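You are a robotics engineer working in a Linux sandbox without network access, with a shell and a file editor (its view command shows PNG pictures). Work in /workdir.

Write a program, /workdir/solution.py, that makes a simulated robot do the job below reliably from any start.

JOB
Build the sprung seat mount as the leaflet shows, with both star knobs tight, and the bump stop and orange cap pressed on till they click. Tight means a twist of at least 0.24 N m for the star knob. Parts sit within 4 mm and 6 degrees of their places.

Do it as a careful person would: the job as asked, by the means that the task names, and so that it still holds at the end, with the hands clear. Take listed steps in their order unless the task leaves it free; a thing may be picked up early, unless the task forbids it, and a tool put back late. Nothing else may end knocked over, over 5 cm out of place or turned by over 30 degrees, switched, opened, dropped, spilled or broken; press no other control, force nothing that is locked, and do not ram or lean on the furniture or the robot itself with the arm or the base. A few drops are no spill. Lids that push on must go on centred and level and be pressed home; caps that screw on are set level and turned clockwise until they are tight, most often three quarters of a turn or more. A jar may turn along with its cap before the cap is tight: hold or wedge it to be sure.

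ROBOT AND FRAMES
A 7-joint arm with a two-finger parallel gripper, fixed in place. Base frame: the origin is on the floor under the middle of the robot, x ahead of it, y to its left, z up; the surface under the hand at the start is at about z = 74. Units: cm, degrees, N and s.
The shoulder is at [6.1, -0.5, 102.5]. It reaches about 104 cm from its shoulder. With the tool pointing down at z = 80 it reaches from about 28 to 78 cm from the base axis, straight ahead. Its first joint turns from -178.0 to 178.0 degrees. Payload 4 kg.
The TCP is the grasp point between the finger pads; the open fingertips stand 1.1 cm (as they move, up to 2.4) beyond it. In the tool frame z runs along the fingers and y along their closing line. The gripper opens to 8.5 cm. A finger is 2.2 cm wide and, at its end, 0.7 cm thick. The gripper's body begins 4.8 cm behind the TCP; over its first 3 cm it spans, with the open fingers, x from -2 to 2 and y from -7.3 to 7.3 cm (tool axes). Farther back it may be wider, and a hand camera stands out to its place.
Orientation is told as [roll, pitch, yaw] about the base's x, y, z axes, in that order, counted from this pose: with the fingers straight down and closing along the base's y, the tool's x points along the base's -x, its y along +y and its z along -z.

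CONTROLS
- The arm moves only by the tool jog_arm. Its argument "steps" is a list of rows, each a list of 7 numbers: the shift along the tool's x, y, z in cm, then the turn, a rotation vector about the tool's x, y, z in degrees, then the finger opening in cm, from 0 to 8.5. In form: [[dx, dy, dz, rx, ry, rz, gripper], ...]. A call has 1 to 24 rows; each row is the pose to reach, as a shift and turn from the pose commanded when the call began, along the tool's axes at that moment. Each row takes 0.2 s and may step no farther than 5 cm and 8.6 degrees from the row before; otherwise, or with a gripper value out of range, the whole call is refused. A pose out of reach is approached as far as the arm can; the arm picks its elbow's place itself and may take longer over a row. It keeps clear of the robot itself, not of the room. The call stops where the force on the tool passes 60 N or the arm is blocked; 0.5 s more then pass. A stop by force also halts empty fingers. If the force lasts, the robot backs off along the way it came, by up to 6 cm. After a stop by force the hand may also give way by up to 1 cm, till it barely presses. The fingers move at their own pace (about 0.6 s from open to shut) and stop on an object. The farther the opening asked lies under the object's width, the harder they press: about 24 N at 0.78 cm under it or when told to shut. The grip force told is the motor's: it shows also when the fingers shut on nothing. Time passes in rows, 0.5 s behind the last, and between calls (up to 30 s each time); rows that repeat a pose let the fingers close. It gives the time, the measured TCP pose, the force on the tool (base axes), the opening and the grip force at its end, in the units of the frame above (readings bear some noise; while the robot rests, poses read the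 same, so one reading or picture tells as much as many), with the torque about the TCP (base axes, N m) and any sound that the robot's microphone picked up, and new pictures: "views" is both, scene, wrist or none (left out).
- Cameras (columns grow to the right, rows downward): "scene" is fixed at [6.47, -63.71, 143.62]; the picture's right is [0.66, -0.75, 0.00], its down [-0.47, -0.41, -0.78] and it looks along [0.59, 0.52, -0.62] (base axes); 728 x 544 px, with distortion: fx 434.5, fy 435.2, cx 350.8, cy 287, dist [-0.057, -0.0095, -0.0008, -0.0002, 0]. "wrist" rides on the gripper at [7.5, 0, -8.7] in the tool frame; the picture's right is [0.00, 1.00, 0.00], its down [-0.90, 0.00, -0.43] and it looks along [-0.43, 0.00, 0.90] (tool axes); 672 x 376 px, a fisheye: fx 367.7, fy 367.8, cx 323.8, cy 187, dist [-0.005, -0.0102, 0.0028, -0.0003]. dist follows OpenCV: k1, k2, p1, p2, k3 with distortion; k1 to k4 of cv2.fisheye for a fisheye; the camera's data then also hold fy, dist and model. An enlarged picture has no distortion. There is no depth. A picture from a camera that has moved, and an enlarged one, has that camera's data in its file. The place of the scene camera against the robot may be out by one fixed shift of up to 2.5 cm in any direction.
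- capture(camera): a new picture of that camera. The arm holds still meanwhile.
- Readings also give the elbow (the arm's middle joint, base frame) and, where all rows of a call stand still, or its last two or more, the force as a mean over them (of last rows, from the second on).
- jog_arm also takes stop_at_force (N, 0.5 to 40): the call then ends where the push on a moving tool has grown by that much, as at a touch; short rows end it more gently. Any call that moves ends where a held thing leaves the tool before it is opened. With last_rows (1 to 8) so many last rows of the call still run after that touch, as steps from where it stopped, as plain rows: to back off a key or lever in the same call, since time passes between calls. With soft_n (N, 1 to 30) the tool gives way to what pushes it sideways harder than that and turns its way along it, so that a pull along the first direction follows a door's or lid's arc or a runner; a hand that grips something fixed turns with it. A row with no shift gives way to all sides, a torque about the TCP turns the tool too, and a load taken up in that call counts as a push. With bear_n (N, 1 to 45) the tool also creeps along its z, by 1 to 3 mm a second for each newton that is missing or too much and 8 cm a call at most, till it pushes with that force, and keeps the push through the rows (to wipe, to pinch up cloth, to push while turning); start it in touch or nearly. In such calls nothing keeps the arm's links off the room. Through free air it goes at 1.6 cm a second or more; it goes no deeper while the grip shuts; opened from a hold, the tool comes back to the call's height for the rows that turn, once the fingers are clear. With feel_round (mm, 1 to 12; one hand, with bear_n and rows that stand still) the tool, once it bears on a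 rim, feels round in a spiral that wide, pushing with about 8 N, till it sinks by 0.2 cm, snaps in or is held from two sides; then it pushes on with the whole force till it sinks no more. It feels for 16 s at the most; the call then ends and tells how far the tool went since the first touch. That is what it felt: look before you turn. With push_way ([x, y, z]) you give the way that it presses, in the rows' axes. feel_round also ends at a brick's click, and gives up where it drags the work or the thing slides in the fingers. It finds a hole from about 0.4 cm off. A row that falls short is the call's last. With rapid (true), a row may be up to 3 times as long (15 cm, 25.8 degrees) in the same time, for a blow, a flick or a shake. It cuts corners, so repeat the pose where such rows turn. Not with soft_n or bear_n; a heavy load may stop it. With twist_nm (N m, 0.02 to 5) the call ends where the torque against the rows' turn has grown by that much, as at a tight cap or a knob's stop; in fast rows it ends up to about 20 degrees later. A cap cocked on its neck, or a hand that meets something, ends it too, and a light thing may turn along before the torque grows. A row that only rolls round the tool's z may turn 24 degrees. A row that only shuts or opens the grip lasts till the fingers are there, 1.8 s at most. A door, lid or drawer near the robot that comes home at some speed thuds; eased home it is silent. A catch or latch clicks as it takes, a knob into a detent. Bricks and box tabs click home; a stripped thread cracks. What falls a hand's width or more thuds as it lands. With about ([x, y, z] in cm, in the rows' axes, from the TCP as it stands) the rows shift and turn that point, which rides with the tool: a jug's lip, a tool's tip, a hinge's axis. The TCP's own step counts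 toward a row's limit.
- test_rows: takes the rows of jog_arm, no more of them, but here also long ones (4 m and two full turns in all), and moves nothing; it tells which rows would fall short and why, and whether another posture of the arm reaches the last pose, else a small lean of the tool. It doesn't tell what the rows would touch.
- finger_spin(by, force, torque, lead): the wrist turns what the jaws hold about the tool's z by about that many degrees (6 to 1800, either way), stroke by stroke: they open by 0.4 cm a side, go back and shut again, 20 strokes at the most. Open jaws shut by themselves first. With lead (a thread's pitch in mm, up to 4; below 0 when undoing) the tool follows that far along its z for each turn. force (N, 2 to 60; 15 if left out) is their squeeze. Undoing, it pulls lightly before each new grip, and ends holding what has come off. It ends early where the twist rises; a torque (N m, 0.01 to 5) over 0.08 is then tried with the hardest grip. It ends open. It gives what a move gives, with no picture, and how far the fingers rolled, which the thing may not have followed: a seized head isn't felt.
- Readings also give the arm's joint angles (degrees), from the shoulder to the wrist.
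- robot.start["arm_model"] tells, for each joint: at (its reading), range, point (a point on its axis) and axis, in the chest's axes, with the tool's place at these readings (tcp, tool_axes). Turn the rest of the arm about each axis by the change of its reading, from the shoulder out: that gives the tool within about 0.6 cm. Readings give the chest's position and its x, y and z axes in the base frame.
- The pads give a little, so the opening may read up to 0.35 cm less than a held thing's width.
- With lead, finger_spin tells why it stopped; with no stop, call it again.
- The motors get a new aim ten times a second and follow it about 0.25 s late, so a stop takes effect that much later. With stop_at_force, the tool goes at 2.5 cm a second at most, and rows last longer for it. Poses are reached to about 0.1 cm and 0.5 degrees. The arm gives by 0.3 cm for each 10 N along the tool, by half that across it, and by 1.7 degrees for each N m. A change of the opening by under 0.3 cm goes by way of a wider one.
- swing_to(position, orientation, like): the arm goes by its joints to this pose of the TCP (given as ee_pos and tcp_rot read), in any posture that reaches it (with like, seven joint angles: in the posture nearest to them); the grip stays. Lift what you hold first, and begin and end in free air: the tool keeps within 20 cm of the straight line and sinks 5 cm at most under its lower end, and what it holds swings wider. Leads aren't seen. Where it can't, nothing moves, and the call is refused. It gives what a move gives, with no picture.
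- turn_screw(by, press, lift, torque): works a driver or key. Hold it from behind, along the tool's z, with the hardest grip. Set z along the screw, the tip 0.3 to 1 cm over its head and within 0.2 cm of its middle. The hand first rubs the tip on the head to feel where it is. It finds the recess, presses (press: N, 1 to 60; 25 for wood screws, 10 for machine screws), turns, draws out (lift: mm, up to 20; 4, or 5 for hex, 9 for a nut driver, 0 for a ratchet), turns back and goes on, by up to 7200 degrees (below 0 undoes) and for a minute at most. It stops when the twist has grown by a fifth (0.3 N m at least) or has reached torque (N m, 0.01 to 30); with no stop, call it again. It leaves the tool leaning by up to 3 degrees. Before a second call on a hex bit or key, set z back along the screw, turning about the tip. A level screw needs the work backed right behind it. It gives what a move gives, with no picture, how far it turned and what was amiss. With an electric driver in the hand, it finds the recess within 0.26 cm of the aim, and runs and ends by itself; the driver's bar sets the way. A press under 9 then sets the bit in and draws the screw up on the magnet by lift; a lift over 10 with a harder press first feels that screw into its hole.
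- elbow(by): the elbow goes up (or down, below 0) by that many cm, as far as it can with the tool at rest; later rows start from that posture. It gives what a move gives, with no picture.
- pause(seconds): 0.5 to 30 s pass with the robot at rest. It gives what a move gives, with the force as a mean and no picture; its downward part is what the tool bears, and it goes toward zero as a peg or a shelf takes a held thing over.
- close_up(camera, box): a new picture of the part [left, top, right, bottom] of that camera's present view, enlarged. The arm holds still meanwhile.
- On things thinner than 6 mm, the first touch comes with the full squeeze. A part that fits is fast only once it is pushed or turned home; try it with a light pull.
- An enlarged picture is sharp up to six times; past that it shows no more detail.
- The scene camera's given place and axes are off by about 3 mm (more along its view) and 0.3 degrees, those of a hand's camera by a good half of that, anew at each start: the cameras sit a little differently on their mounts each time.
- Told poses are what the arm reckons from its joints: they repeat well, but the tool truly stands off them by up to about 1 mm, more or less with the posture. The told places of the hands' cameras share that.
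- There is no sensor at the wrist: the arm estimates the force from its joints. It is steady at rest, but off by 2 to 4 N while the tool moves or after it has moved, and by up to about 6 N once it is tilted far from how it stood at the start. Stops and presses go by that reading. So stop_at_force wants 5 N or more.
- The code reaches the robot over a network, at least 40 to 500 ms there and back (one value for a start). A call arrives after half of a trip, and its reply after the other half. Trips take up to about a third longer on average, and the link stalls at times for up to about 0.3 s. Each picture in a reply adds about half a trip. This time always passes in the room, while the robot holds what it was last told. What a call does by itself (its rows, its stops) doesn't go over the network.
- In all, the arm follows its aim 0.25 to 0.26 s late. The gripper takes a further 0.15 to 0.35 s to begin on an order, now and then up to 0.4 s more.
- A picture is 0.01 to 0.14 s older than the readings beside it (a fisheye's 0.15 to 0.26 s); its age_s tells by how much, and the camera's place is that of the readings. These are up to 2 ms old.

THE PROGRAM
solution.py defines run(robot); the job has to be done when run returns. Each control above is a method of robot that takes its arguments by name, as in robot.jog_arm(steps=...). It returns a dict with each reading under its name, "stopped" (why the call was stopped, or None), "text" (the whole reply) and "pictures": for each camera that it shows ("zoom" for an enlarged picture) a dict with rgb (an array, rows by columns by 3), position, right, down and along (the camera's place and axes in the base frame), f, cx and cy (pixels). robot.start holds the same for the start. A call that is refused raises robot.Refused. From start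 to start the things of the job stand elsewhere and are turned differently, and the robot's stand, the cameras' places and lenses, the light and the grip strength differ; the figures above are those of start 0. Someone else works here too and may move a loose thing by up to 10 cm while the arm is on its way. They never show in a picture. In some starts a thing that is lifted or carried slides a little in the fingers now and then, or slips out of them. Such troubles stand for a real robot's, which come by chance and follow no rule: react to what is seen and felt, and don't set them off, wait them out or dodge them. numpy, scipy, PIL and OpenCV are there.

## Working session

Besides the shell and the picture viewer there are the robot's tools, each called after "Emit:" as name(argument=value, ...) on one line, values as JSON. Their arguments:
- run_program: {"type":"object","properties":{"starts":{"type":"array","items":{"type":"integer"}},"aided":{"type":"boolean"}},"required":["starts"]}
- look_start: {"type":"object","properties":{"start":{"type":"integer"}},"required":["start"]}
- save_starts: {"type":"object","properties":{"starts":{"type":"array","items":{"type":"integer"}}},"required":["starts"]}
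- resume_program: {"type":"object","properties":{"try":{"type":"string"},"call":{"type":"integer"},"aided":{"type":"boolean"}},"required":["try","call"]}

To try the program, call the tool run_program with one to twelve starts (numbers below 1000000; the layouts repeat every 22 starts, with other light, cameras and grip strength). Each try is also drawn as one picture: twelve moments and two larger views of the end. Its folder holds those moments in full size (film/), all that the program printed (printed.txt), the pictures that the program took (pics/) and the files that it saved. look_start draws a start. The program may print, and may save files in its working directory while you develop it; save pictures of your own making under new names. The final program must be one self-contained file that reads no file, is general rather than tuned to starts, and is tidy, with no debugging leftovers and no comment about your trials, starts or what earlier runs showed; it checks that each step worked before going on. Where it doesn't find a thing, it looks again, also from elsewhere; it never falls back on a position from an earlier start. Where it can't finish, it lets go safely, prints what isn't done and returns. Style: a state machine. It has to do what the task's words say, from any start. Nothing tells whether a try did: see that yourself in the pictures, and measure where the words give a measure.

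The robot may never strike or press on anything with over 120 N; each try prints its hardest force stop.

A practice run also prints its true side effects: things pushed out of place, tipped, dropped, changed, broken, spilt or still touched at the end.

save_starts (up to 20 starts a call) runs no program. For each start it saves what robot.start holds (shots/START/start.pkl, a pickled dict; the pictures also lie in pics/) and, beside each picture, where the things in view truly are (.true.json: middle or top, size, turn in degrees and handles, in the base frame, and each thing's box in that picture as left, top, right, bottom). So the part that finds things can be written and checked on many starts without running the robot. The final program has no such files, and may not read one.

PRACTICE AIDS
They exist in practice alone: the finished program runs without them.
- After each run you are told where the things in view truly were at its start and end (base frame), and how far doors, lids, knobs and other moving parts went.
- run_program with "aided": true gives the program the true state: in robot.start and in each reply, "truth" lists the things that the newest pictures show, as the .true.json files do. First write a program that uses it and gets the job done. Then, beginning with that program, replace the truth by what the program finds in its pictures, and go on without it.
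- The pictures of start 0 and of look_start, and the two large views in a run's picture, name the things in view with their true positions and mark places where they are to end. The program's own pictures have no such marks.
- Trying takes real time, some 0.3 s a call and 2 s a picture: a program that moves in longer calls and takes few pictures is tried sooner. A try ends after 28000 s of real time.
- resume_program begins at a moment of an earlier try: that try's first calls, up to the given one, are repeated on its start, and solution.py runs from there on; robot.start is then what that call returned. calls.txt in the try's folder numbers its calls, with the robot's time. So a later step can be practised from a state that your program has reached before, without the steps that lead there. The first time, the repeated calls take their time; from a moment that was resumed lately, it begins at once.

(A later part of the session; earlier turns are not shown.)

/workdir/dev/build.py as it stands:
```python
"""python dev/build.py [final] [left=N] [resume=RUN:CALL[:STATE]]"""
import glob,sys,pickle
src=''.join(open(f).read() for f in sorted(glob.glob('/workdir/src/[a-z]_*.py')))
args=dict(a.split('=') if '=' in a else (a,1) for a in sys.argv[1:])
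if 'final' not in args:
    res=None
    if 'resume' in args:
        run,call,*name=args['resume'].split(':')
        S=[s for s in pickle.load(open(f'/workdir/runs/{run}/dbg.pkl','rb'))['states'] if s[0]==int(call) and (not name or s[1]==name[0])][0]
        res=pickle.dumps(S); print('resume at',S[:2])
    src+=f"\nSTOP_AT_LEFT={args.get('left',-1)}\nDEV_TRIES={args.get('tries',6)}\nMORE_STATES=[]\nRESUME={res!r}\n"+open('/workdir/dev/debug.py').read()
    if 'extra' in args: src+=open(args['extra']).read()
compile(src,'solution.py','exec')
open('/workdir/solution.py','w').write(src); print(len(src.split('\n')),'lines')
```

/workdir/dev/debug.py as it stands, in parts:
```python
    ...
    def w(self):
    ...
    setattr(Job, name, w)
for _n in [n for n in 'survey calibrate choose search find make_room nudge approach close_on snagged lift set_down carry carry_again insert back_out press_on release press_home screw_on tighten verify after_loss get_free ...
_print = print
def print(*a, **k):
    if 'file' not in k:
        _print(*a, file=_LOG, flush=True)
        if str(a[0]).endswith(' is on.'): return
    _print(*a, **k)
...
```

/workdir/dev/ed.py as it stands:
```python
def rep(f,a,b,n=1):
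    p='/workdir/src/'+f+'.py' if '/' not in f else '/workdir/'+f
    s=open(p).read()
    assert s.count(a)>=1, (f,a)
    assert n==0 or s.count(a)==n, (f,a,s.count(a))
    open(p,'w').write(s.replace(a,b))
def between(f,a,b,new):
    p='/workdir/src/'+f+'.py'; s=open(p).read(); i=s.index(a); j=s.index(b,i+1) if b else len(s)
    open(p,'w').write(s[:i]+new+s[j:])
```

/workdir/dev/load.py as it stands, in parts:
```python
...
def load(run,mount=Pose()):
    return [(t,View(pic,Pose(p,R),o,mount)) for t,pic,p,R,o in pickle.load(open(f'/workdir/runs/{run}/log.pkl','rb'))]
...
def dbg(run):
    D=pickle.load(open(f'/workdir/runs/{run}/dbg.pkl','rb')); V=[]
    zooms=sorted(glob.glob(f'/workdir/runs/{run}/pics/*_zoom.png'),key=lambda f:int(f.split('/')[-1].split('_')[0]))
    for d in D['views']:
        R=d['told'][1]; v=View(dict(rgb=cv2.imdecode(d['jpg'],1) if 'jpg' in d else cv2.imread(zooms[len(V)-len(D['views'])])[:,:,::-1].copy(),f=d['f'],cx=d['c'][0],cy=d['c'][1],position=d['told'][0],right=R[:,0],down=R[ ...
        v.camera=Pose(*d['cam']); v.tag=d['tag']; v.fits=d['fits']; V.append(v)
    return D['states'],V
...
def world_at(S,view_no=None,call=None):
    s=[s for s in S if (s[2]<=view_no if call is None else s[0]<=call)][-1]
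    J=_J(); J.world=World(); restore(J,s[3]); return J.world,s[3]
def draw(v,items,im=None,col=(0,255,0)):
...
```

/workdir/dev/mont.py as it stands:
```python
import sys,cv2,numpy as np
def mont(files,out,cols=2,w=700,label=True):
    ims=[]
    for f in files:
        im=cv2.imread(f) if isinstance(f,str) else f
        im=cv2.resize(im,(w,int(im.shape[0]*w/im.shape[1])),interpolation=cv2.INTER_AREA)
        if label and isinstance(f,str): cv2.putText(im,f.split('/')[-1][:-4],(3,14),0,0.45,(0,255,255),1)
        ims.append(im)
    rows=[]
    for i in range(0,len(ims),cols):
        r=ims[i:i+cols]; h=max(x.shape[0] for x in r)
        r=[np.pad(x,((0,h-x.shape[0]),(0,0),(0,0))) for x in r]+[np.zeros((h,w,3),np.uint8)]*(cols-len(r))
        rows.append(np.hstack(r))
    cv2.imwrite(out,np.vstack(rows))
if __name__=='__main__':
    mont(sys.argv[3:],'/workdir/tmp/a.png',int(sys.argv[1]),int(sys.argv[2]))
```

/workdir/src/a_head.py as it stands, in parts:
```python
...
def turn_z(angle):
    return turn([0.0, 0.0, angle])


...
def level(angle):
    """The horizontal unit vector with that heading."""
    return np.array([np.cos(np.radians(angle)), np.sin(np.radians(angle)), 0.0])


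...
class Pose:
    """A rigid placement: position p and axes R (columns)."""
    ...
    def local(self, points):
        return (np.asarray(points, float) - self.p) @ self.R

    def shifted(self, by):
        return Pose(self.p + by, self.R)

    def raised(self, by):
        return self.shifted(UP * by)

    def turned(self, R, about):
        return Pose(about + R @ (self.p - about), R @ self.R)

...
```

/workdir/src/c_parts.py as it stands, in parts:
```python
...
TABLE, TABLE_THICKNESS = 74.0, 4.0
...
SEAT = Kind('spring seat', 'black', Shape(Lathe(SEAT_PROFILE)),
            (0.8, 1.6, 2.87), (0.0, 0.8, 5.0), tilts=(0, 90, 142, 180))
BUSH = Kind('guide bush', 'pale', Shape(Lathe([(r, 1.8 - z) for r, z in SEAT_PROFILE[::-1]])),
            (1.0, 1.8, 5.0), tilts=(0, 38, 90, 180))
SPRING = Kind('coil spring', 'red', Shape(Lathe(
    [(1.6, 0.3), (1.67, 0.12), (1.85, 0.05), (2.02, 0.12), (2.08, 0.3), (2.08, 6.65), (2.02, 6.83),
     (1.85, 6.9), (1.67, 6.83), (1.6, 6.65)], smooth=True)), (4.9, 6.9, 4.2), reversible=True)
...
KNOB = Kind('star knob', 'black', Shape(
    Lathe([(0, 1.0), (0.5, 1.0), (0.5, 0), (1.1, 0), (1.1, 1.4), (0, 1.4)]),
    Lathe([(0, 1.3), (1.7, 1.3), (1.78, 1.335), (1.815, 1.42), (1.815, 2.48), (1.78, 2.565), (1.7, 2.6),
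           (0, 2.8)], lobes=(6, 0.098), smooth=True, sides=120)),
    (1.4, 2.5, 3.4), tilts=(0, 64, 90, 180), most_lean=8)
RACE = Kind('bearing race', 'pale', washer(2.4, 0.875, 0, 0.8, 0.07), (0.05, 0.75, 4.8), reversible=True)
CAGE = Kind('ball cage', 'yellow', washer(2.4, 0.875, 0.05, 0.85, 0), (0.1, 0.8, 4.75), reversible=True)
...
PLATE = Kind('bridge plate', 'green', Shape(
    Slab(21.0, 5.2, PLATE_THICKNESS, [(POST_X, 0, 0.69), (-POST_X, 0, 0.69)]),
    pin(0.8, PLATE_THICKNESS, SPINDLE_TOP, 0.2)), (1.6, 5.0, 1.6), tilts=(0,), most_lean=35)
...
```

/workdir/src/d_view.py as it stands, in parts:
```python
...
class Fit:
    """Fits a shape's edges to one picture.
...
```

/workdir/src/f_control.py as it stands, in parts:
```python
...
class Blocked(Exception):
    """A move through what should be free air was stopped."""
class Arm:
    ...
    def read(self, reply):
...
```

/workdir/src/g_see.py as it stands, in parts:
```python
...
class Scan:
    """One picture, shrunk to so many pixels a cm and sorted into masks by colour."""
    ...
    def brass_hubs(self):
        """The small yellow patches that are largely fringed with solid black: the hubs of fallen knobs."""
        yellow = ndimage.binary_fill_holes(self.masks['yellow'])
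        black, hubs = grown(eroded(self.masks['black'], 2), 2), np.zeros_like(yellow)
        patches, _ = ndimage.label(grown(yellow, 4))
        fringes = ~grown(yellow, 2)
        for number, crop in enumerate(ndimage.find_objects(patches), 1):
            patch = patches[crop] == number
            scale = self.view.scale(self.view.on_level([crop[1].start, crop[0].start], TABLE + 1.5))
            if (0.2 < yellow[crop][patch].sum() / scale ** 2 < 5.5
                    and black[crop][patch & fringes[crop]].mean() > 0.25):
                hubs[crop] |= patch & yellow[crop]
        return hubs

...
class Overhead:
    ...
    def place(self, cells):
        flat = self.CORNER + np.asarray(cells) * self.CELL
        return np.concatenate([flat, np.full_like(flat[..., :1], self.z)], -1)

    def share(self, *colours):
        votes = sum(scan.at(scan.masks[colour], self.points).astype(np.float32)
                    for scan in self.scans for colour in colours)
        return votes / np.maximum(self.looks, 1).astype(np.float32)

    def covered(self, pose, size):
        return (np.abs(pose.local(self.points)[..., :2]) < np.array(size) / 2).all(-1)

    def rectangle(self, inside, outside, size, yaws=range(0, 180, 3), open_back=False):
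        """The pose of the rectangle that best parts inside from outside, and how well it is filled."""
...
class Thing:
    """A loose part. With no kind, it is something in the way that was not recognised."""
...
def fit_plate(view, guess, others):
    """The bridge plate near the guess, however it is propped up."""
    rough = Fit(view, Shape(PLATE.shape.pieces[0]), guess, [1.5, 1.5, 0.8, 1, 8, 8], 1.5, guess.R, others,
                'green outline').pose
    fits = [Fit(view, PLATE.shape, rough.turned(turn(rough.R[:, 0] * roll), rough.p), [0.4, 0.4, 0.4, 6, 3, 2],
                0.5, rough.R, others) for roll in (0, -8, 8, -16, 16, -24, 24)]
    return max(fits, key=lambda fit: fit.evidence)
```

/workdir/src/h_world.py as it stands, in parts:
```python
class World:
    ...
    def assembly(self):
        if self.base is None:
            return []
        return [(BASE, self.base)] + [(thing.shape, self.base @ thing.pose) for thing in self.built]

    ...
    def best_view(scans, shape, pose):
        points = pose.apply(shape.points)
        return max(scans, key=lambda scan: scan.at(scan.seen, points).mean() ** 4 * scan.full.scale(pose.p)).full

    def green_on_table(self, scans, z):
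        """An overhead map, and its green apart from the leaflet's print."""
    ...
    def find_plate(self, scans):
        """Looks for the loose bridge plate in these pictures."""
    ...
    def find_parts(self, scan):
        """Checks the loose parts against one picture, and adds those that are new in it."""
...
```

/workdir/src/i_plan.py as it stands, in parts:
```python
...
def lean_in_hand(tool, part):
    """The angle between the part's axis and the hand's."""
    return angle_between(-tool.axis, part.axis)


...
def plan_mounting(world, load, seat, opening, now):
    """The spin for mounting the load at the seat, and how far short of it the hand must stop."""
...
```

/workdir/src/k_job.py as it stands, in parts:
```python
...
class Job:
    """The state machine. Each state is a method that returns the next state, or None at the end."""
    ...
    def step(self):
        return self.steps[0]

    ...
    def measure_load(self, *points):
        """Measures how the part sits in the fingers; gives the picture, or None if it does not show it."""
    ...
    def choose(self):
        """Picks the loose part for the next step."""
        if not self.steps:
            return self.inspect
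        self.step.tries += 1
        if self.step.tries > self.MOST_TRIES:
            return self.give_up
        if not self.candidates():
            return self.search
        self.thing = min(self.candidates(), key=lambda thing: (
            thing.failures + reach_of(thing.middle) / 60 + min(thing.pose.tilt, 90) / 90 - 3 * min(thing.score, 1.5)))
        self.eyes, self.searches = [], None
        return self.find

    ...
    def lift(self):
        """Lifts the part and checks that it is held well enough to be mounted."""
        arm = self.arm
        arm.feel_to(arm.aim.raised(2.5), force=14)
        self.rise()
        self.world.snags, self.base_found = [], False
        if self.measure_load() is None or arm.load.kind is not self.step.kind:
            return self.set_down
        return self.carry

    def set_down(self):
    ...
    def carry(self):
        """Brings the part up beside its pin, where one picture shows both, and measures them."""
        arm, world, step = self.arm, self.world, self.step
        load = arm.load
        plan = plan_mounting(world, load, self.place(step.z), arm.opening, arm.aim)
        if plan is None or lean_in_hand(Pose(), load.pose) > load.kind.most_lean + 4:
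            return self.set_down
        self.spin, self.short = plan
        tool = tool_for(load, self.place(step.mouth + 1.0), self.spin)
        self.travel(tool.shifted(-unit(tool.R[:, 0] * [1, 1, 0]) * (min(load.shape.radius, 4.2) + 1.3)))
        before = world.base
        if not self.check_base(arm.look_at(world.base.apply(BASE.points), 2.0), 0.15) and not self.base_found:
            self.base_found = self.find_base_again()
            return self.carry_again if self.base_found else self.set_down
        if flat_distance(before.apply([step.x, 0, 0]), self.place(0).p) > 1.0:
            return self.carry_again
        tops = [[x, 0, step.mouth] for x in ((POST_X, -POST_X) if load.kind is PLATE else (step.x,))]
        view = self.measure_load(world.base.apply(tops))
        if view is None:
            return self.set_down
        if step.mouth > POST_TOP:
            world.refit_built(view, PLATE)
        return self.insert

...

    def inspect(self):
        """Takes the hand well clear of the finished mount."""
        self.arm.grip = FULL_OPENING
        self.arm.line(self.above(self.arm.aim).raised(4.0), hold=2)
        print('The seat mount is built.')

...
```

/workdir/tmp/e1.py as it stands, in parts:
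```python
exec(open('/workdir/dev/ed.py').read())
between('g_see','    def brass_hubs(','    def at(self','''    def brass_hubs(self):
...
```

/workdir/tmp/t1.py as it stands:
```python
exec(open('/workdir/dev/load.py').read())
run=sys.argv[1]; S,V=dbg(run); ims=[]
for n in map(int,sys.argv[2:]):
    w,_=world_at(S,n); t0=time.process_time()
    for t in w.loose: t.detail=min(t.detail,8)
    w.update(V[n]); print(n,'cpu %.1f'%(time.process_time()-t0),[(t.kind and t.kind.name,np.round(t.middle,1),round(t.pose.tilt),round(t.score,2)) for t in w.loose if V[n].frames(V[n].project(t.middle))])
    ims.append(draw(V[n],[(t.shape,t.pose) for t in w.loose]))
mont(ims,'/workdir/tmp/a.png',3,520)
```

View /workdir/tmp/a.png

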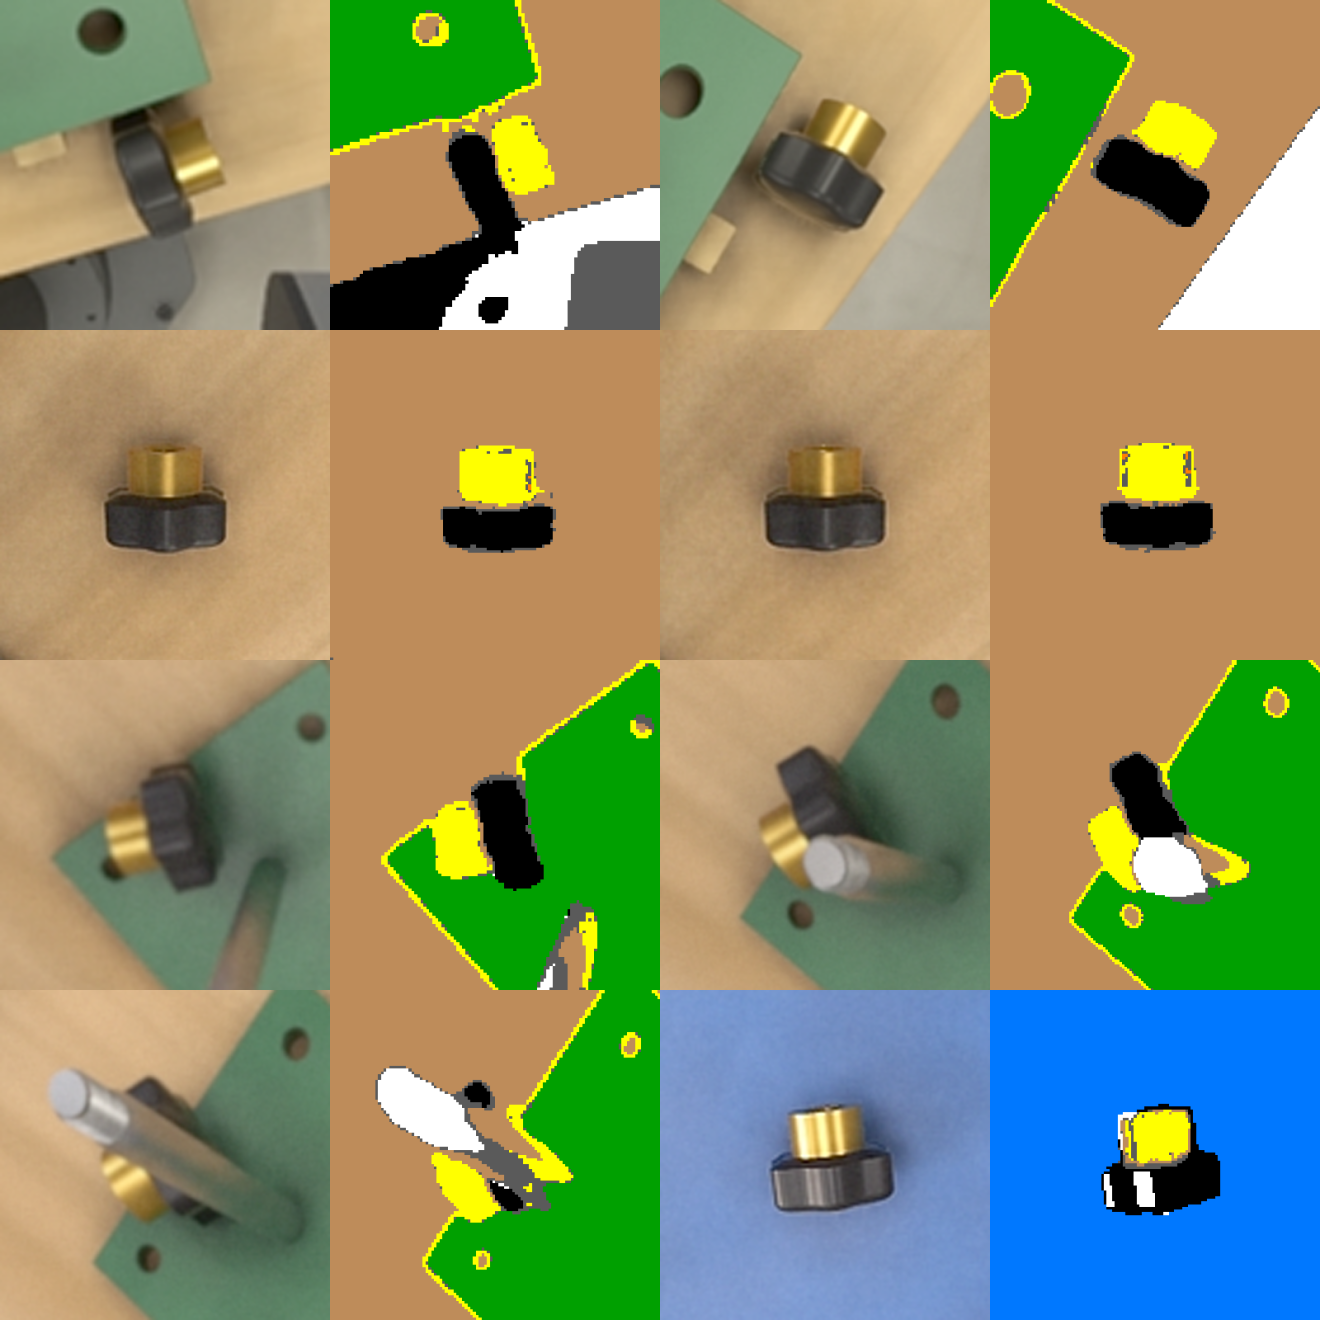

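```bash
cd /workdir; python - <<'E'
exec(open('/workdir/dev/ed.py').read())
rep('g_see',"""black[crop][patch & fringes[crop]].mean() > 0.25):""","""black[crop][patch & fringes[crop]].mean() > 0.1):""")
rep('g_see',"""The small yellow patches that are largely fringed with solid black: the hubs of fallen knobs.""","""The small yellow patches that border on solid black: the hubs of fallen knobs.""")
E
python tmp/t1.py 029_start29 36 43; cp tmp/a.png tmp/b1.png; python tmp/t1.py 029_start32 41 42; python tmp/t1.py 029_start34 54 55 59 61;  python tmp/t1.py 029_start31 47 48
```

```text
36 cpu 1.8 [('spring seat', array([31.3, 39.4, 75.3]), 0, 1.78), ('ball cage', array([68.2,  2. , 74.8]), 0, 1.53), ('star knob', array([62.9, -2.8, 75.3]), 0, 1.5), ('bump stop', array([61.4, 43.6, 75.9]), 0, 1.52), ('orange cap', array([63.4,  8.1, 75.2]), 0, 1.76), ('bridge plate', array([44.2, 23.4, 77.8]), 0, 1.68), ('rebound buffer', array([47.9, 13.9, 75.5]), 87, 1.38), ('bearing race', array([64.9, 15.3, 74.8]), 0, 1.75)]
43 cpu 1.6 [('guide bush', array([36.7, 58.6, 75.3]), 0, 1.6), ('coil spring', array([15. , 58.8, 77. ]), 0, 1.7), ('spring seat', array([33.8, 49.4, 75.3]), 0, 1.74), ('spring seat', array([31.3, 39.4, 75.3]), 0, 1.78), ('bump stop', array([61.4, 43.6, 75.9]), 0, 1.52), ('bridge plate', array([44.3, 23.4, 77.8]), 0, 1.84), ('star knob', array([47.2, 13.9, 75.5]), 92, 1.67)]
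41 cpu 2.1 [('spring seat', array([19.3, 36.4, 74.9]), 0, 1.6), ('bearing race', array([50.9, 13.8, 74.8]), 0, 1.8), ('ball cage', array([70.3, 22.8, 74.8]), 0, 1.62), ('rebound buffer', array([41. , 26.9, 74.7]), 0, 1.68), ('orange cap', array([56.8, 18.5, 75.2]), 0, 1.78), ('rebound buffer', array([65.5, 10.8, 75.1]), 0, 1.58), ('star knob', array([73.9,  8.2, 75.3]), 0, 1.44), ('star knob', array([72.3,  0. , 75.7]), 90, 1.78)]
42 cpu 2.3 [('bridge plate', array([29. , 39.6, 77.4]), 1, 1.72), ('spring seat', array([19.3, 36.4, 74.9]), 0, 1.6), ('guide bush', array([ 9. , 45.3, 74.7]), 8, 1.69), ('bearing race', array([50.9, 13.8, 74.8]), 0, 1.8), ('ball cage', array([70.3, 22.8, 74.8]), 0, 1.62), ('rebound buffer', array([41. , 26.9, 74.7]), 0, 1.68), ('seat flange', array([62.2, 27.6, 75.3]), 0, 1.96), ('orange cap', array([56.8, 18.5, 75.2]), 0, 1.78), ('rebound buffer', array([65.5, 10.8, 75.1]), 0, 1.54), ('star knob', array([73.8,  8.4, 75.1]), 6, 1.51), ('star knob', array([72.1,  0. , 75.7]), 77, 1.73)]
54 cpu 3.5 [('star knob', array([86.5, 10.8, 75.4]), 0, 1.12), ('rebound buffer', array([69.4, -1.5, 75.1]), 0, 1.54), ('seat flange', array([70.2, 12.6, 75.4]), 0, 1.8), ('bridge plate', array([40.3, 11. , 77.8]), 0, 1.67), ('rebound buffer', array([79.8, -1.4, 74.7]), 0, 1.63), ('orange cap', array([60. ,  0. , 75.7]), 0, 1.75), ('ball cage', array([61.1,  9.1, 74.7]), 0, 1.65), ('bearing race', array([58.6, 39.1, 74.4]), 0, 1.66), ('spring seat', array([21.4, 49. , 75.2]), 0, 1.77), ('spring seat', array([48.1, 43.2, 74.8]), 0, 1.5), ('star knob', array([36.8, 36.9, 76.7]), 94, 1.42)]
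55 cpu 2.9 [('spring seat', array([21.5, 49.2, 75.2]), 0, 1.56), ('rebound buffer', array([69.4, -1.5, 75.1]), 0, 1.54), ('seat flange', array([70.2, 12.6, 75.4]), 0, 1.8), ('bridge plate', array([40.3, 11. , 77.8]), 0, 1.67), ('rebound buffer', array([79.8, -1.4, 74.7]), 0, 1.63), ('orange cap', array([60. ,  0. , 75.7]), 0, 1.75), ('ball cage', array([61.1,  9.1, 74.7]), 0, 1.65), ('spring seat', array([48.2, 43.2, 74.8]), 0, 1.56), ('star knob', array([36.8, 36.9, 76.7]), 92, 1.4), ('bearing race', array([58.5, 39.1, 74.4]), 0, 1.6)]
59 cpu 0.4 [('rebound buffer', array([69.4, -1.5, 75.1]), 0, 1.54), ('seat flange', array([70.2, 12.6, 75.4]), 0, 1.8), ('bridge plate', array([40.3, 11. , 77.8]), 0, 1.67), ('orange cap', array([60. ,  0. , 75.7]), 0, 1.75), ('ball cage', array([61.1,  9.1, 74.7]), 0, 1.65), ('bearing race', array([58.6, 39.1, 74.4]), 0, 1.66), (None, array([35.3, 36.2, 75.8]), 0, 0.0)]
61 cpu 0.3 [('bridge plate', array([40.3, 11. , 77.8]), 0, 1.67), ('orange cap', array([60. ,  0. , 75.7]), 0, 1.75), ('ball cage', array([61.1,  9.1, 74.7]), 0, 1.65), ('bearing race', array([58.6, 39.1, 74.4]), 0, 1.66), (None, array([35.3, 36.2, 75.8]), 0, 0.0)]
47 cpu 3.3 [('rebound buffer', array([78.8, -3.9, 74.7]), 0, 1.6), ('rebound buffer', array([73.7,  2.3, 74.8]), 0, 1.58), ('orange cap', array([54. , 13.9, 75.2]), 0, 1.63), ('star knob', array([79.1, 20.4, 75.7]), 0, 1.61), ('star knob', array([67.6, 13.3, 76.4]), 84, 1.77), ('seat flange', array([68.1, 23.6, 75.4]), 0, 1.96), ('bearing race', array([59.2,  8.4, 74.8]), 0, 1.78)]
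48 cpu 2.7 [('rebound buffer', array([78.8, -3.9, 74.7]), 0, 1.6), ('rebound buffer', array([73.7,  2.3, 74.8]), 0, 1.58), ('orange cap', array([54. , 13.9, 75.2]), 0, 1.63), ('star knob', array([79.1, 20.4, 75.6]), 2, 1.59), ('star knob', array([67.7, 13.2, 76.2]), 77, 1.77), ('seat flange', array([68.1, 23.5, 75.4]), 0, 1.94), ('bearing race', array([59.2,  8.4, 74.8]), 0, 1.83)]
```

```bash
cd /workdir; for f in runs/02[0-7]_start*/log.txt; do grep -H -B3 "slipped out" $f | cut -c1-190 | sed 's/runs.//; s/.log.txt//'; done | head -90
```

```text
024_start10-   #394 t1048 feel_to<lift p[62.17 27.71 79.64] F[1.8 0.3 0. ] op2.21 g0 q3 -6 q7 1
024_start10-   #395 t1049 check_load<feel_to p[62.15 27.7  79.57] F[ 1.9  0.2 -0. ] op2.21 g0 q3 -6 q7 1
024_start10-   cpu 0.0
024_start10:The seat flange slipped out of the fingers.
024_start17-   #368 t900 feel_to<lift p[ 39.71 -22.16  78.8 ] F[ 0.2 -0.1 -0.4] op3.71 g0 q3 18 q7 -29
024_start17-   #369 t901 check_load<feel_to p[ 39.7  -22.16  78.77] F[ 0.1 -0.1 -0.6] op3.71 g0 q3 18 q7 -29
024_start17-   cpu 0.0
024_start17:The ball cage slipped out of the fingers.
--
024_start17-   #385 t926 rise<lift p[ 39.7  -22.13  92.9 ] F[-0.6  0.4 -1.8] op3.71 g0 q3 25 q7 -37
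024_start17-   #386 t928 check_load<rise p[ 39.71 -22.14  92.89] F[-0.5  0.2 -1.7] op3.71 g0 q3 25 q7 -37
024_start17-   cpu 0.0
024_start17:The ball cage slipped out of the fingers.
024_start4-#404 STOP stopped in row 3: the held thing left the tool; the commanded pose is now the measured one
024_start4-   #405 t950 check_load<rise p[68.3   7.24 93.61] F[-1.   2.8 -2.8] op2.13 g0 q3 -0 q7 5
024_start4-   cpu 0.0
024_start4:The seat flange slipped out of the fingers.
024_start6-   #200 t343 rise<lift p[28.37 -8.96 92.66] F[-2.2  0.3  1.2] op0.65 g0 q3 -12 q7 11
024_start6-   #201 t344 check_load<rise p[28.38 -8.98 92.57] F[-1.8 -0.6  1.6] op0.65 g0 q3 -12 q7 11
024_start6-   cpu 0.0
024_start6:The bridge plate slipped out of the fingers.
025_start11-   #134 t251 travel<_sab_carry p[31.4  44.77 94.62] F[ 2.8 -1.3 -1.5] op3.12 g0 q3 -56 q7 -5 heard: thud stopped in row 9: the held thing left the tool; the commande
025_start11-#134 STOP stopped in row 9: the held thing left the tool; the commanded pose is now the measured one
025_start11-   #135 t253 check_load<travel p[30.84 45.07 94.76] F[-1.8 -0.7 -2. ] op3.12 g0 q3 -56 q7 -5
025_start11:The coil spring slipped out of the fingers.
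026_start16-   #59 t129 insert<<module> p[ 62.76 -18.39  91.57] F[-1.5  0.4  0.3] op2.27 g2 q3 -41 q7 72
026_start16-   #60 t130 check_load<insert p[ 62.76 -18.38  91.56] F[-1.6  1.3  0.1] op1.8 g0 q3 -41 q7 72
026_start16-   cpu 0.0
026_start16:The spring seat slipped out of the fingers.
027_start41-#109 STOP stopped in row 3: the held thing left the tool; the commanded pose is now the measured one
027_start41-   #110 t202 check_load<rise p[37.49 32.64 95.39] F[-2.8  0.2 -1.3] op3.11 g0 q3 -50 q7 21
027_start41-   cpu 0.0
027_start41:The coil spring slipped out of the fingers.
```

```bash
cd /workdir; for s in 29 30 31 32 34; do echo == $s; grep -n "DROP bridge\|FAILED\|after_loss f363" runs/029_start$s/log.txt | tail -4; done
```

```text
== 29
660:   picture 79 #255 after_loss f363
696:#267 DROP bridge plate at base [ 0.4  3.4 14.3]
703:   picture 84 #273 after_loss f363
852:#315 FAILED bridge plate
== 30
806:   picture 89 #319 after_loss f363
848:#332 DROP bridge plate at base [-3.4 -2.3 14.5]
855:   picture 94 #338 after_loss f363
994:#380 FAILED bridge plate
== 31
839:   picture 95 #333 after_loss f363
876:#345 DROP bridge plate at base [-0.1  2.4 14.5]
883:   picture 100 #351 after_loss f363
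1030:#393 FAILED bridge plate
== 32
716:   picture 79 #271 after_loss f363
749:#283 DROP bridge plate at base [-0.3  2.8 14.5]
756:   picture 84 #289 after_loss f363
893:#331 FAILED bridge plate
== 34
869:   picture 99 #334 after_loss f363
907:#346 DROP bridge plate at base [-3.1  2.8 14.3]
914:   picture 104 #352 after_loss f363
1075:#396 FAILED bridge plate
```

```bash
cd /workdir; cat > tmp/m.py <<'E'
exec(open('/workdir/dev/load.py').read())
ims=[]
for a in sys.argv[3:]:
    run,n=a.split(':'); S,V=dbg(run); v=V[int(n)]
    ims.append((255*(v.rgb[:,:,::-1]/255.)**.75).astype(np.uint8).copy())
mont(ims,'/workdir/tmp/a.png',int(sys.argv[1]),int(sys.argv[2]))
E
python tmp/m.py 3 500 029_start29:84 029_start30:94 029_start31:100 029_start32:84 029_start34:104 029_start34:105
```

```text
(no output)
```

View /workdir/tmp/a.png

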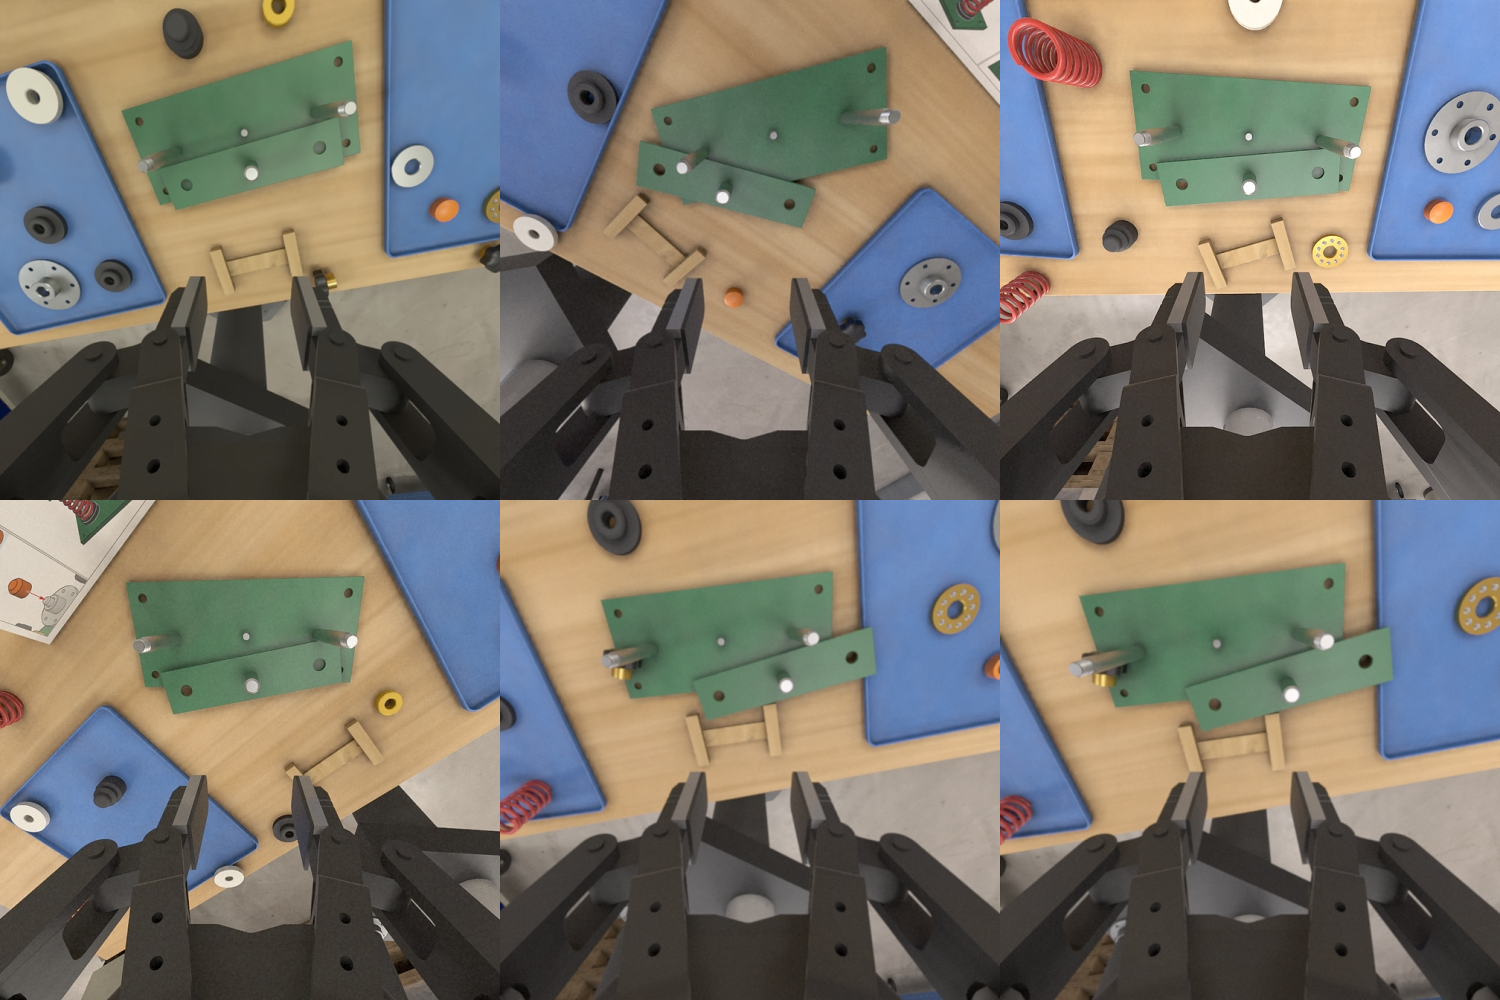

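```bash
cd /workdir; cat > tmp/t2.py <<'E'
exec(open('/workdir/dev/load.py').read())
ims=[]
for a in sys.argv[1:]:
    run,n=a.split(':'); S,V=dbg(run); v=V[int(n)]; w,_=world_at(S,int(n)); sc=Scan(v,w.wood)
    overhead, green = w.green_on_table([sc], TABLE + 1.5)
    green = green * ~overhead.covered(w.base, (26, 12))
    pose, filled = overhead.rectangle(green, overhead.share('wood', 'blue'), (21, 5.2))
    t0=time.process_time()
    f0=fit_plate(v,pose.raised(.9),w.assembly())
    g=pose.raised(.9)
    fits=[Fit(v,PLATE.shape,g.turned(turn_z(yaw),g.p),[0.5,0.5,0.3,6,3,3],2.0,g.R,w.assembly()) for yaw in (0,-4,4,-8,8)]
    f1=max(fits,key=lambda f:f.evidence)
    print(a,'filled %.2f'%filled,w.base.local(pose.p),'| old sup %.2f ev %.0f'%(f0.support,f0.evidence),w.base.local(f0.pose.p),'| new',[(round(f.support,2),round(f.evidence)) for f in fits],w.base.local(f1.pose.p),round(f1.pose.tilt),'cpu %.1f'%(time.process_time()-t0))
    im=draw(v,[(PLATE.shape,f1.pose)]); draw(v,[(PLATE.shape,g)],im,(255,0,255)); ims.append(im)
mont(ims,'/workdir/tmp/a.png',3,500)
E
python tmp/t2.py 029_start29:84 029_start30:94 029_start31:100 029_start32:84 029_start34:104 029_start34:105 029_start29:85 029_start30:95 029_start31:101 029_start32:85
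```

```text
029_start29:84 filled 0.02 [-1.575  3.691  0.104] | old sup 0.80 ev 236 [0.256 3.805 0.641] | new [(0.8, 236), (0.81, 240), (0.82, 240), (0.35, -14), (0.54, 98)] [0.251 3.803 0.658] 0 cpu 0.5
029_start30:94 filled 0.39 [-6.567 -4.518  0.05 ] | old sup 0.83 ev 239 [-6.558 -4.43   0.755] | new [(0.84, 238), (0.82, 234), (0.81, 233), (0.83, 237), (0.49, 75)] [-6.558 -4.431  0.765] 0 cpu 0.5
029_start31:100 filled 0.16 [-0.278  4.69  -0.061] | old sup 0.87 ev 229 [-0.287  4.541  0.677] | new [(0.87, 228), (0.87, 228), (0.87, 229), (0.37, 4), (0.87, 230)] [-0.289  4.538  0.693] 0 cpu 0.5
029_start32:84 filled 0.16 [-0.664  4.759  0.1  ] | old sup 0.81 ev 222 [-0.489  4.596  0.659] | new [(0.81, 222), (0.81, 221), (0.81, 221), (0.31, -5), (0.81, 221)] [-0.489  4.592  0.679] 0 cpu 0.5
029_start34:104 filled 0.35 [-6.699  4.912  0.116] | old sup 0.80 ev 238 [-6.678  4.634  0.961] | new [(0.8, 234), (0.79, 232), (0.8, 232), (0.79, 235), (0.27, -17)] [-6.677  4.633  0.966] 2 cpu 0.5
029_start34:105 filled 0.34 [-6.663  4.977  0.084] | old sup 0.77 ev 228 [-6.656  4.683  0.99 ] | new [(0.77, 225), (0.76, 224), (0.42, 31), (0.77, 224), (0.36, -8)] [-6.655  4.682  0.988] 2 cpu 0.5
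029_start29:85 filled 0.02 [-1.645  3.67   0.084] | old sup 0.86 ev 239 [0.19  3.781 0.649] | new [(0.86, 238), (0.86, 239), (0.86, 238), (0.36, 1), (0.43, 34)] [0.188 3.779 0.658] 0 cpu 0.5
029_start30:95 filled 0.39 [-6.575 -4.533  0.03 ] | old sup 0.84 ev 234 [-6.557 -4.469  0.753] | new [(0.84, 236), (0.84, 236), (0.84, 235), (0.84, 233), (0.38, 4)] [-6.556 -4.467  0.759] 0 cpu 0.5
029_start31:101 filled 0.16 [-0.277  4.708 -0.057] | old sup 0.78 ev 244 [-0.263  4.482  0.833] | new [(0.89, 244), (0.89, 244), (0.89, 245), (0.37, -15), (0.9, 244)] [-0.261  4.54   0.725] 0 cpu 0.5
029_start32:85 filled 0.14 [-0.665  4.746  0.065] | old sup 0.86 ev 235 [-0.464  4.565  0.623] | new [(0.87, 237), (0.86, 235), (0.87, 235), (0.63, 135), (0.87, 235)] [-0.464  4.562  0.639] 0 cpu 0.5
```

```bash
cd /workdir; python - <<'E'
exec(open('/workdir/dev/ed.py').read())
between('h_world','    def find_plate(self, scans):','    def find_parts(self, scan):','''    def find_plate(self, scans):
        """Looks for the loose bridge plate. Where most of it lies on the base, its edges have to confirm it."""
        if any(shape is PLATE.shape for shape, _ in [*self.assembly(), *scans[0].full.carried]):
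            return
        overhead, green = self.green_on_table(scans, TABLE + 1.5)
        if self.base is not None:
            green = green * ~overhead.covered(self.base, (26, 12))
        pose, filled = overhead.rectangle(green, overhead.share('wood', 'blue'), (21, 5.2))
        if filled < 0.01:
            return
        fit = fit_plate(self.best_view(scans, PLATE.shape, pose), pose.raised(0.9), self.assembly())
        if filled > 0.4 or (fit.support > 0.65 and fit.seen > 0.6):
            plate = Thing(PLATE, fit.pose, 2 * fit.support)
            plate.detail = fit.scale * fit.seen ** 3
            self.loose = [thing for thing in self.loose if thing.kind is not PLATE] + [plate]

''')
E
python tmp/t1.py 029_start29 84 85 86 87 88| cut -c1-50,200-900 | grep -o "('bridge[^)]*)[^)]*)"; cat dev/regress.py
```

```text
('bridge plate', array([54.6, 31.1, 77.1]), 0, 1.61)
('bridge plate', array([54.6, 31.2, 77.2]), 0, 1.72)
"""Replays the survey and the close looks of stored runs; prints what differs from the truth or from the run."""
exec(open('/workdir/dev/load.py').read())
from multiprocessing import Pool
sys.path.insert(0,'/workdir/tmp'); from truth import truth
def one(run):
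    cv2.setNumThreads(1); S,V=dbg(run); out=[]; w=World(); t0=time.process_time()
    w.survey([v for v in V[:8] if v.tag.endswith('survey')]); T=truth(int(run.split('start')[1])%22); cpu=time.process_time()-t0
    used=set()
    for name,p in [(t['name'],np.array(t['centre'])) for t in T]:
        k=NAMES.get(name)
        if k is None: continue
        t=w.nearest(k,p)
        if t is None or flat_distance(t.middle,p)>1.5: out.append(f'MISS {name}')
        else:
            used.add(id(t))
            if t.pose.tilt>25: out.append(f'TILT {name} {t.pose.tilt:.0f}')
    out+=[f'extra {t.kind.name if t.kind else "?"+t.colour} {t.score:.2f}' for t in w.loose if id(t) not in used]
    for a,b in zip(S,S[1:]):
        if a[1]=='find' and b[1]=='approach':
            J=_J(); J.world=w=World(); restore(J,a[3])
            for n in range(a[2],b[2]): w.update(V[n])
            name,(p,R)=b[3]['thing']; k=NAMES[name]; t=w.nearest(k,p)
            if t is None or np.linalg.norm(t.pose.p-p)>0.35 or angle_between(t.pose.axis,R[:,2])>6: out.append(f'FIND#{a[0]} {name} {t and (np.round(t.pose.p-p,1),round(t.pose.tilt),round(Pose(p,R).tilt))}')
    return f'{run} cpu {cpu:.0f} '+'; '.join(out)
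if __name__=='__main__':
    runs=[r.split('/')[-1] for pat in sys.argv[1:] for r in sorted(glob.glob(f'/workdir/runs/{pat}_*'))]
    with Pool(2) as P:
        for r in P.imap(one,runs): print(r,flush=True)
```

```bash
cd /workdir; timeout 570 python dev/regress.py 023 024 027
```

```text
023_start0 cpu 18 extra orange cap 1.67
023_start1 cpu 18 MISS ball cage; extra orange cap 1.63
023_start15 cpu 15 extra orange cap 1.73
023_start2 cpu 19 MISS ball cage; extra orange cap 1.68
023_start3 cpu 12 extra orange cap 1.65
023_start7 cpu 21 MISS ball cage; MISS star knob; extra orange cap 1.69; extra rebound buffer 1.42; extra ?black 0.00
024_start10 cpu 20 extra orange cap 1.76; FIND#142 guide bush (array([ 0.2,  0.1, -0. ]), 9, 0)
024_start12 cpu 17 MISS ball cage; extra orange cap 1.72; extra rebound buffer 1.41
024_start17 cpu 12 extra orange cap 1.74
024_start4 cpu 16 extra orange cap 1.72
024_start6 cpu 19 extra orange cap 1.75; FIND#314 star knob (array([-0. ,  0.3, -0.2]), 7, 0)
024_start8 cpu 17 MISS star knob; extra orange cap 1.58; extra ?black 0.00
024_start9 cpu 16 extra orange cap 1.74
027_start27 cpu 15 extra orange cap 1.54; FIND#174 guide bush (array([ 0. , -0.3, -0.5]), 0, 9)
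027_start33 cpu 15 extra orange cap 1.76
027_start35 cpu 16 MISS bump stop; extra orange cap 1.70; extra star knob 1.23; FIND#94 coil spring (array([0. , 0. , 0.5]), 0, 1)
027_start36 cpu 17 extra orange cap 1.71; FIND#262 star knob (array([0.4, 0. , 0.1]), 0, 8)
027_start38 cpu 12 extra orange cap 1.71
027_start40 cpu 18 extra orange cap 1.58
027_start41 cpu 16 MISS ball cage; extra orange cap 1.70; extra rebound buffer 1.42; FIND#115 coil spring (array([-0. ,  0. ,  0.6]), 0, 1); FIND#139 coil spring (array([-0.3, -0. ,  0.6]), 95, 84)
```

```bash
cd /workdir; python - <<'E'
exec(open('/workdir/dev/ed.py').read())
rep('k_job',"""        if self.measure_load() is None or arm.load.kind is not self.step.kind:
            return self.set_down
        return self.carry
""","""        return self.set_down if self.measure_load() is None else self.carry
""")
rep('k_job',"""        load = arm.load
        plan = plan_mounting(world, load, self.place(step.z), arm.opening, arm.aim)
        if plan is None or lean_in_hand(Pose(), load.pose) > load.kind.most_lean + 4:
            return self.set_down
""","""        load = arm.load
        if load.kind is not step.kind or lean_in_hand(Pose(), load.pose) > load.kind.most_lean + 4:
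            return self.set_down
        plan = plan_mounting(world, load, self.place(step.z), arm.opening, arm.aim)
        if plan is None:
            return self.set_down
""")
rep('k_job',"return self.inspect","return self.finish")
rep('k_job',"def inspect(self):","def finish(self):")
rep('dev/debug.py',"get_free inspect give_up","get_free finish give_up")
E
cat > dev/sabotage4.py <<'E'

# ---- DEV: first attempts are spoilt so that the recovery states run
_rng = np.random.default_rng()
_done = set()
def _once(*key):
    if key in _done: return False
    _done.add(key); print(f'#{_CALLS[0]} SPOIL', *key); return True
_tool_at = Job.tool_at
def _bad_tool_at(self, z):
    tool = _tool_at(self, z)
    if self.step.kind in (SEAT, KNOB, PLATE, CAGE, SPRING) and _once('aim', self.step.kind.name):
        return tool.shifted(level(_rng.uniform(0, 360)) * {SPRING: 1.7}.get(self.step.kind, 1.0))
    return tool
Job.tool_at = _bad_tool_at
_press_on = Job.press_on
def _bad_press(self):
    return self.release if not self.arm.clicked and _once('press', self.step.kind.name) else _press_on(self)
Job.press_on = _bad_press
_travel = Job.travel
def _bad_travel(self, goal):
    if self.steps and self.step.kind in (BUSH, RACE) and self.cur in ('carry', 'find') and _once('block', self.step.kind.name, self.cur):
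        raise Blocked('spoilt')
    _travel(self, goal)
Job.travel = _bad_travel
E
python dev/build.py tries=12 extra=dev/sabotage4.py
```

```text
2448 lines
```

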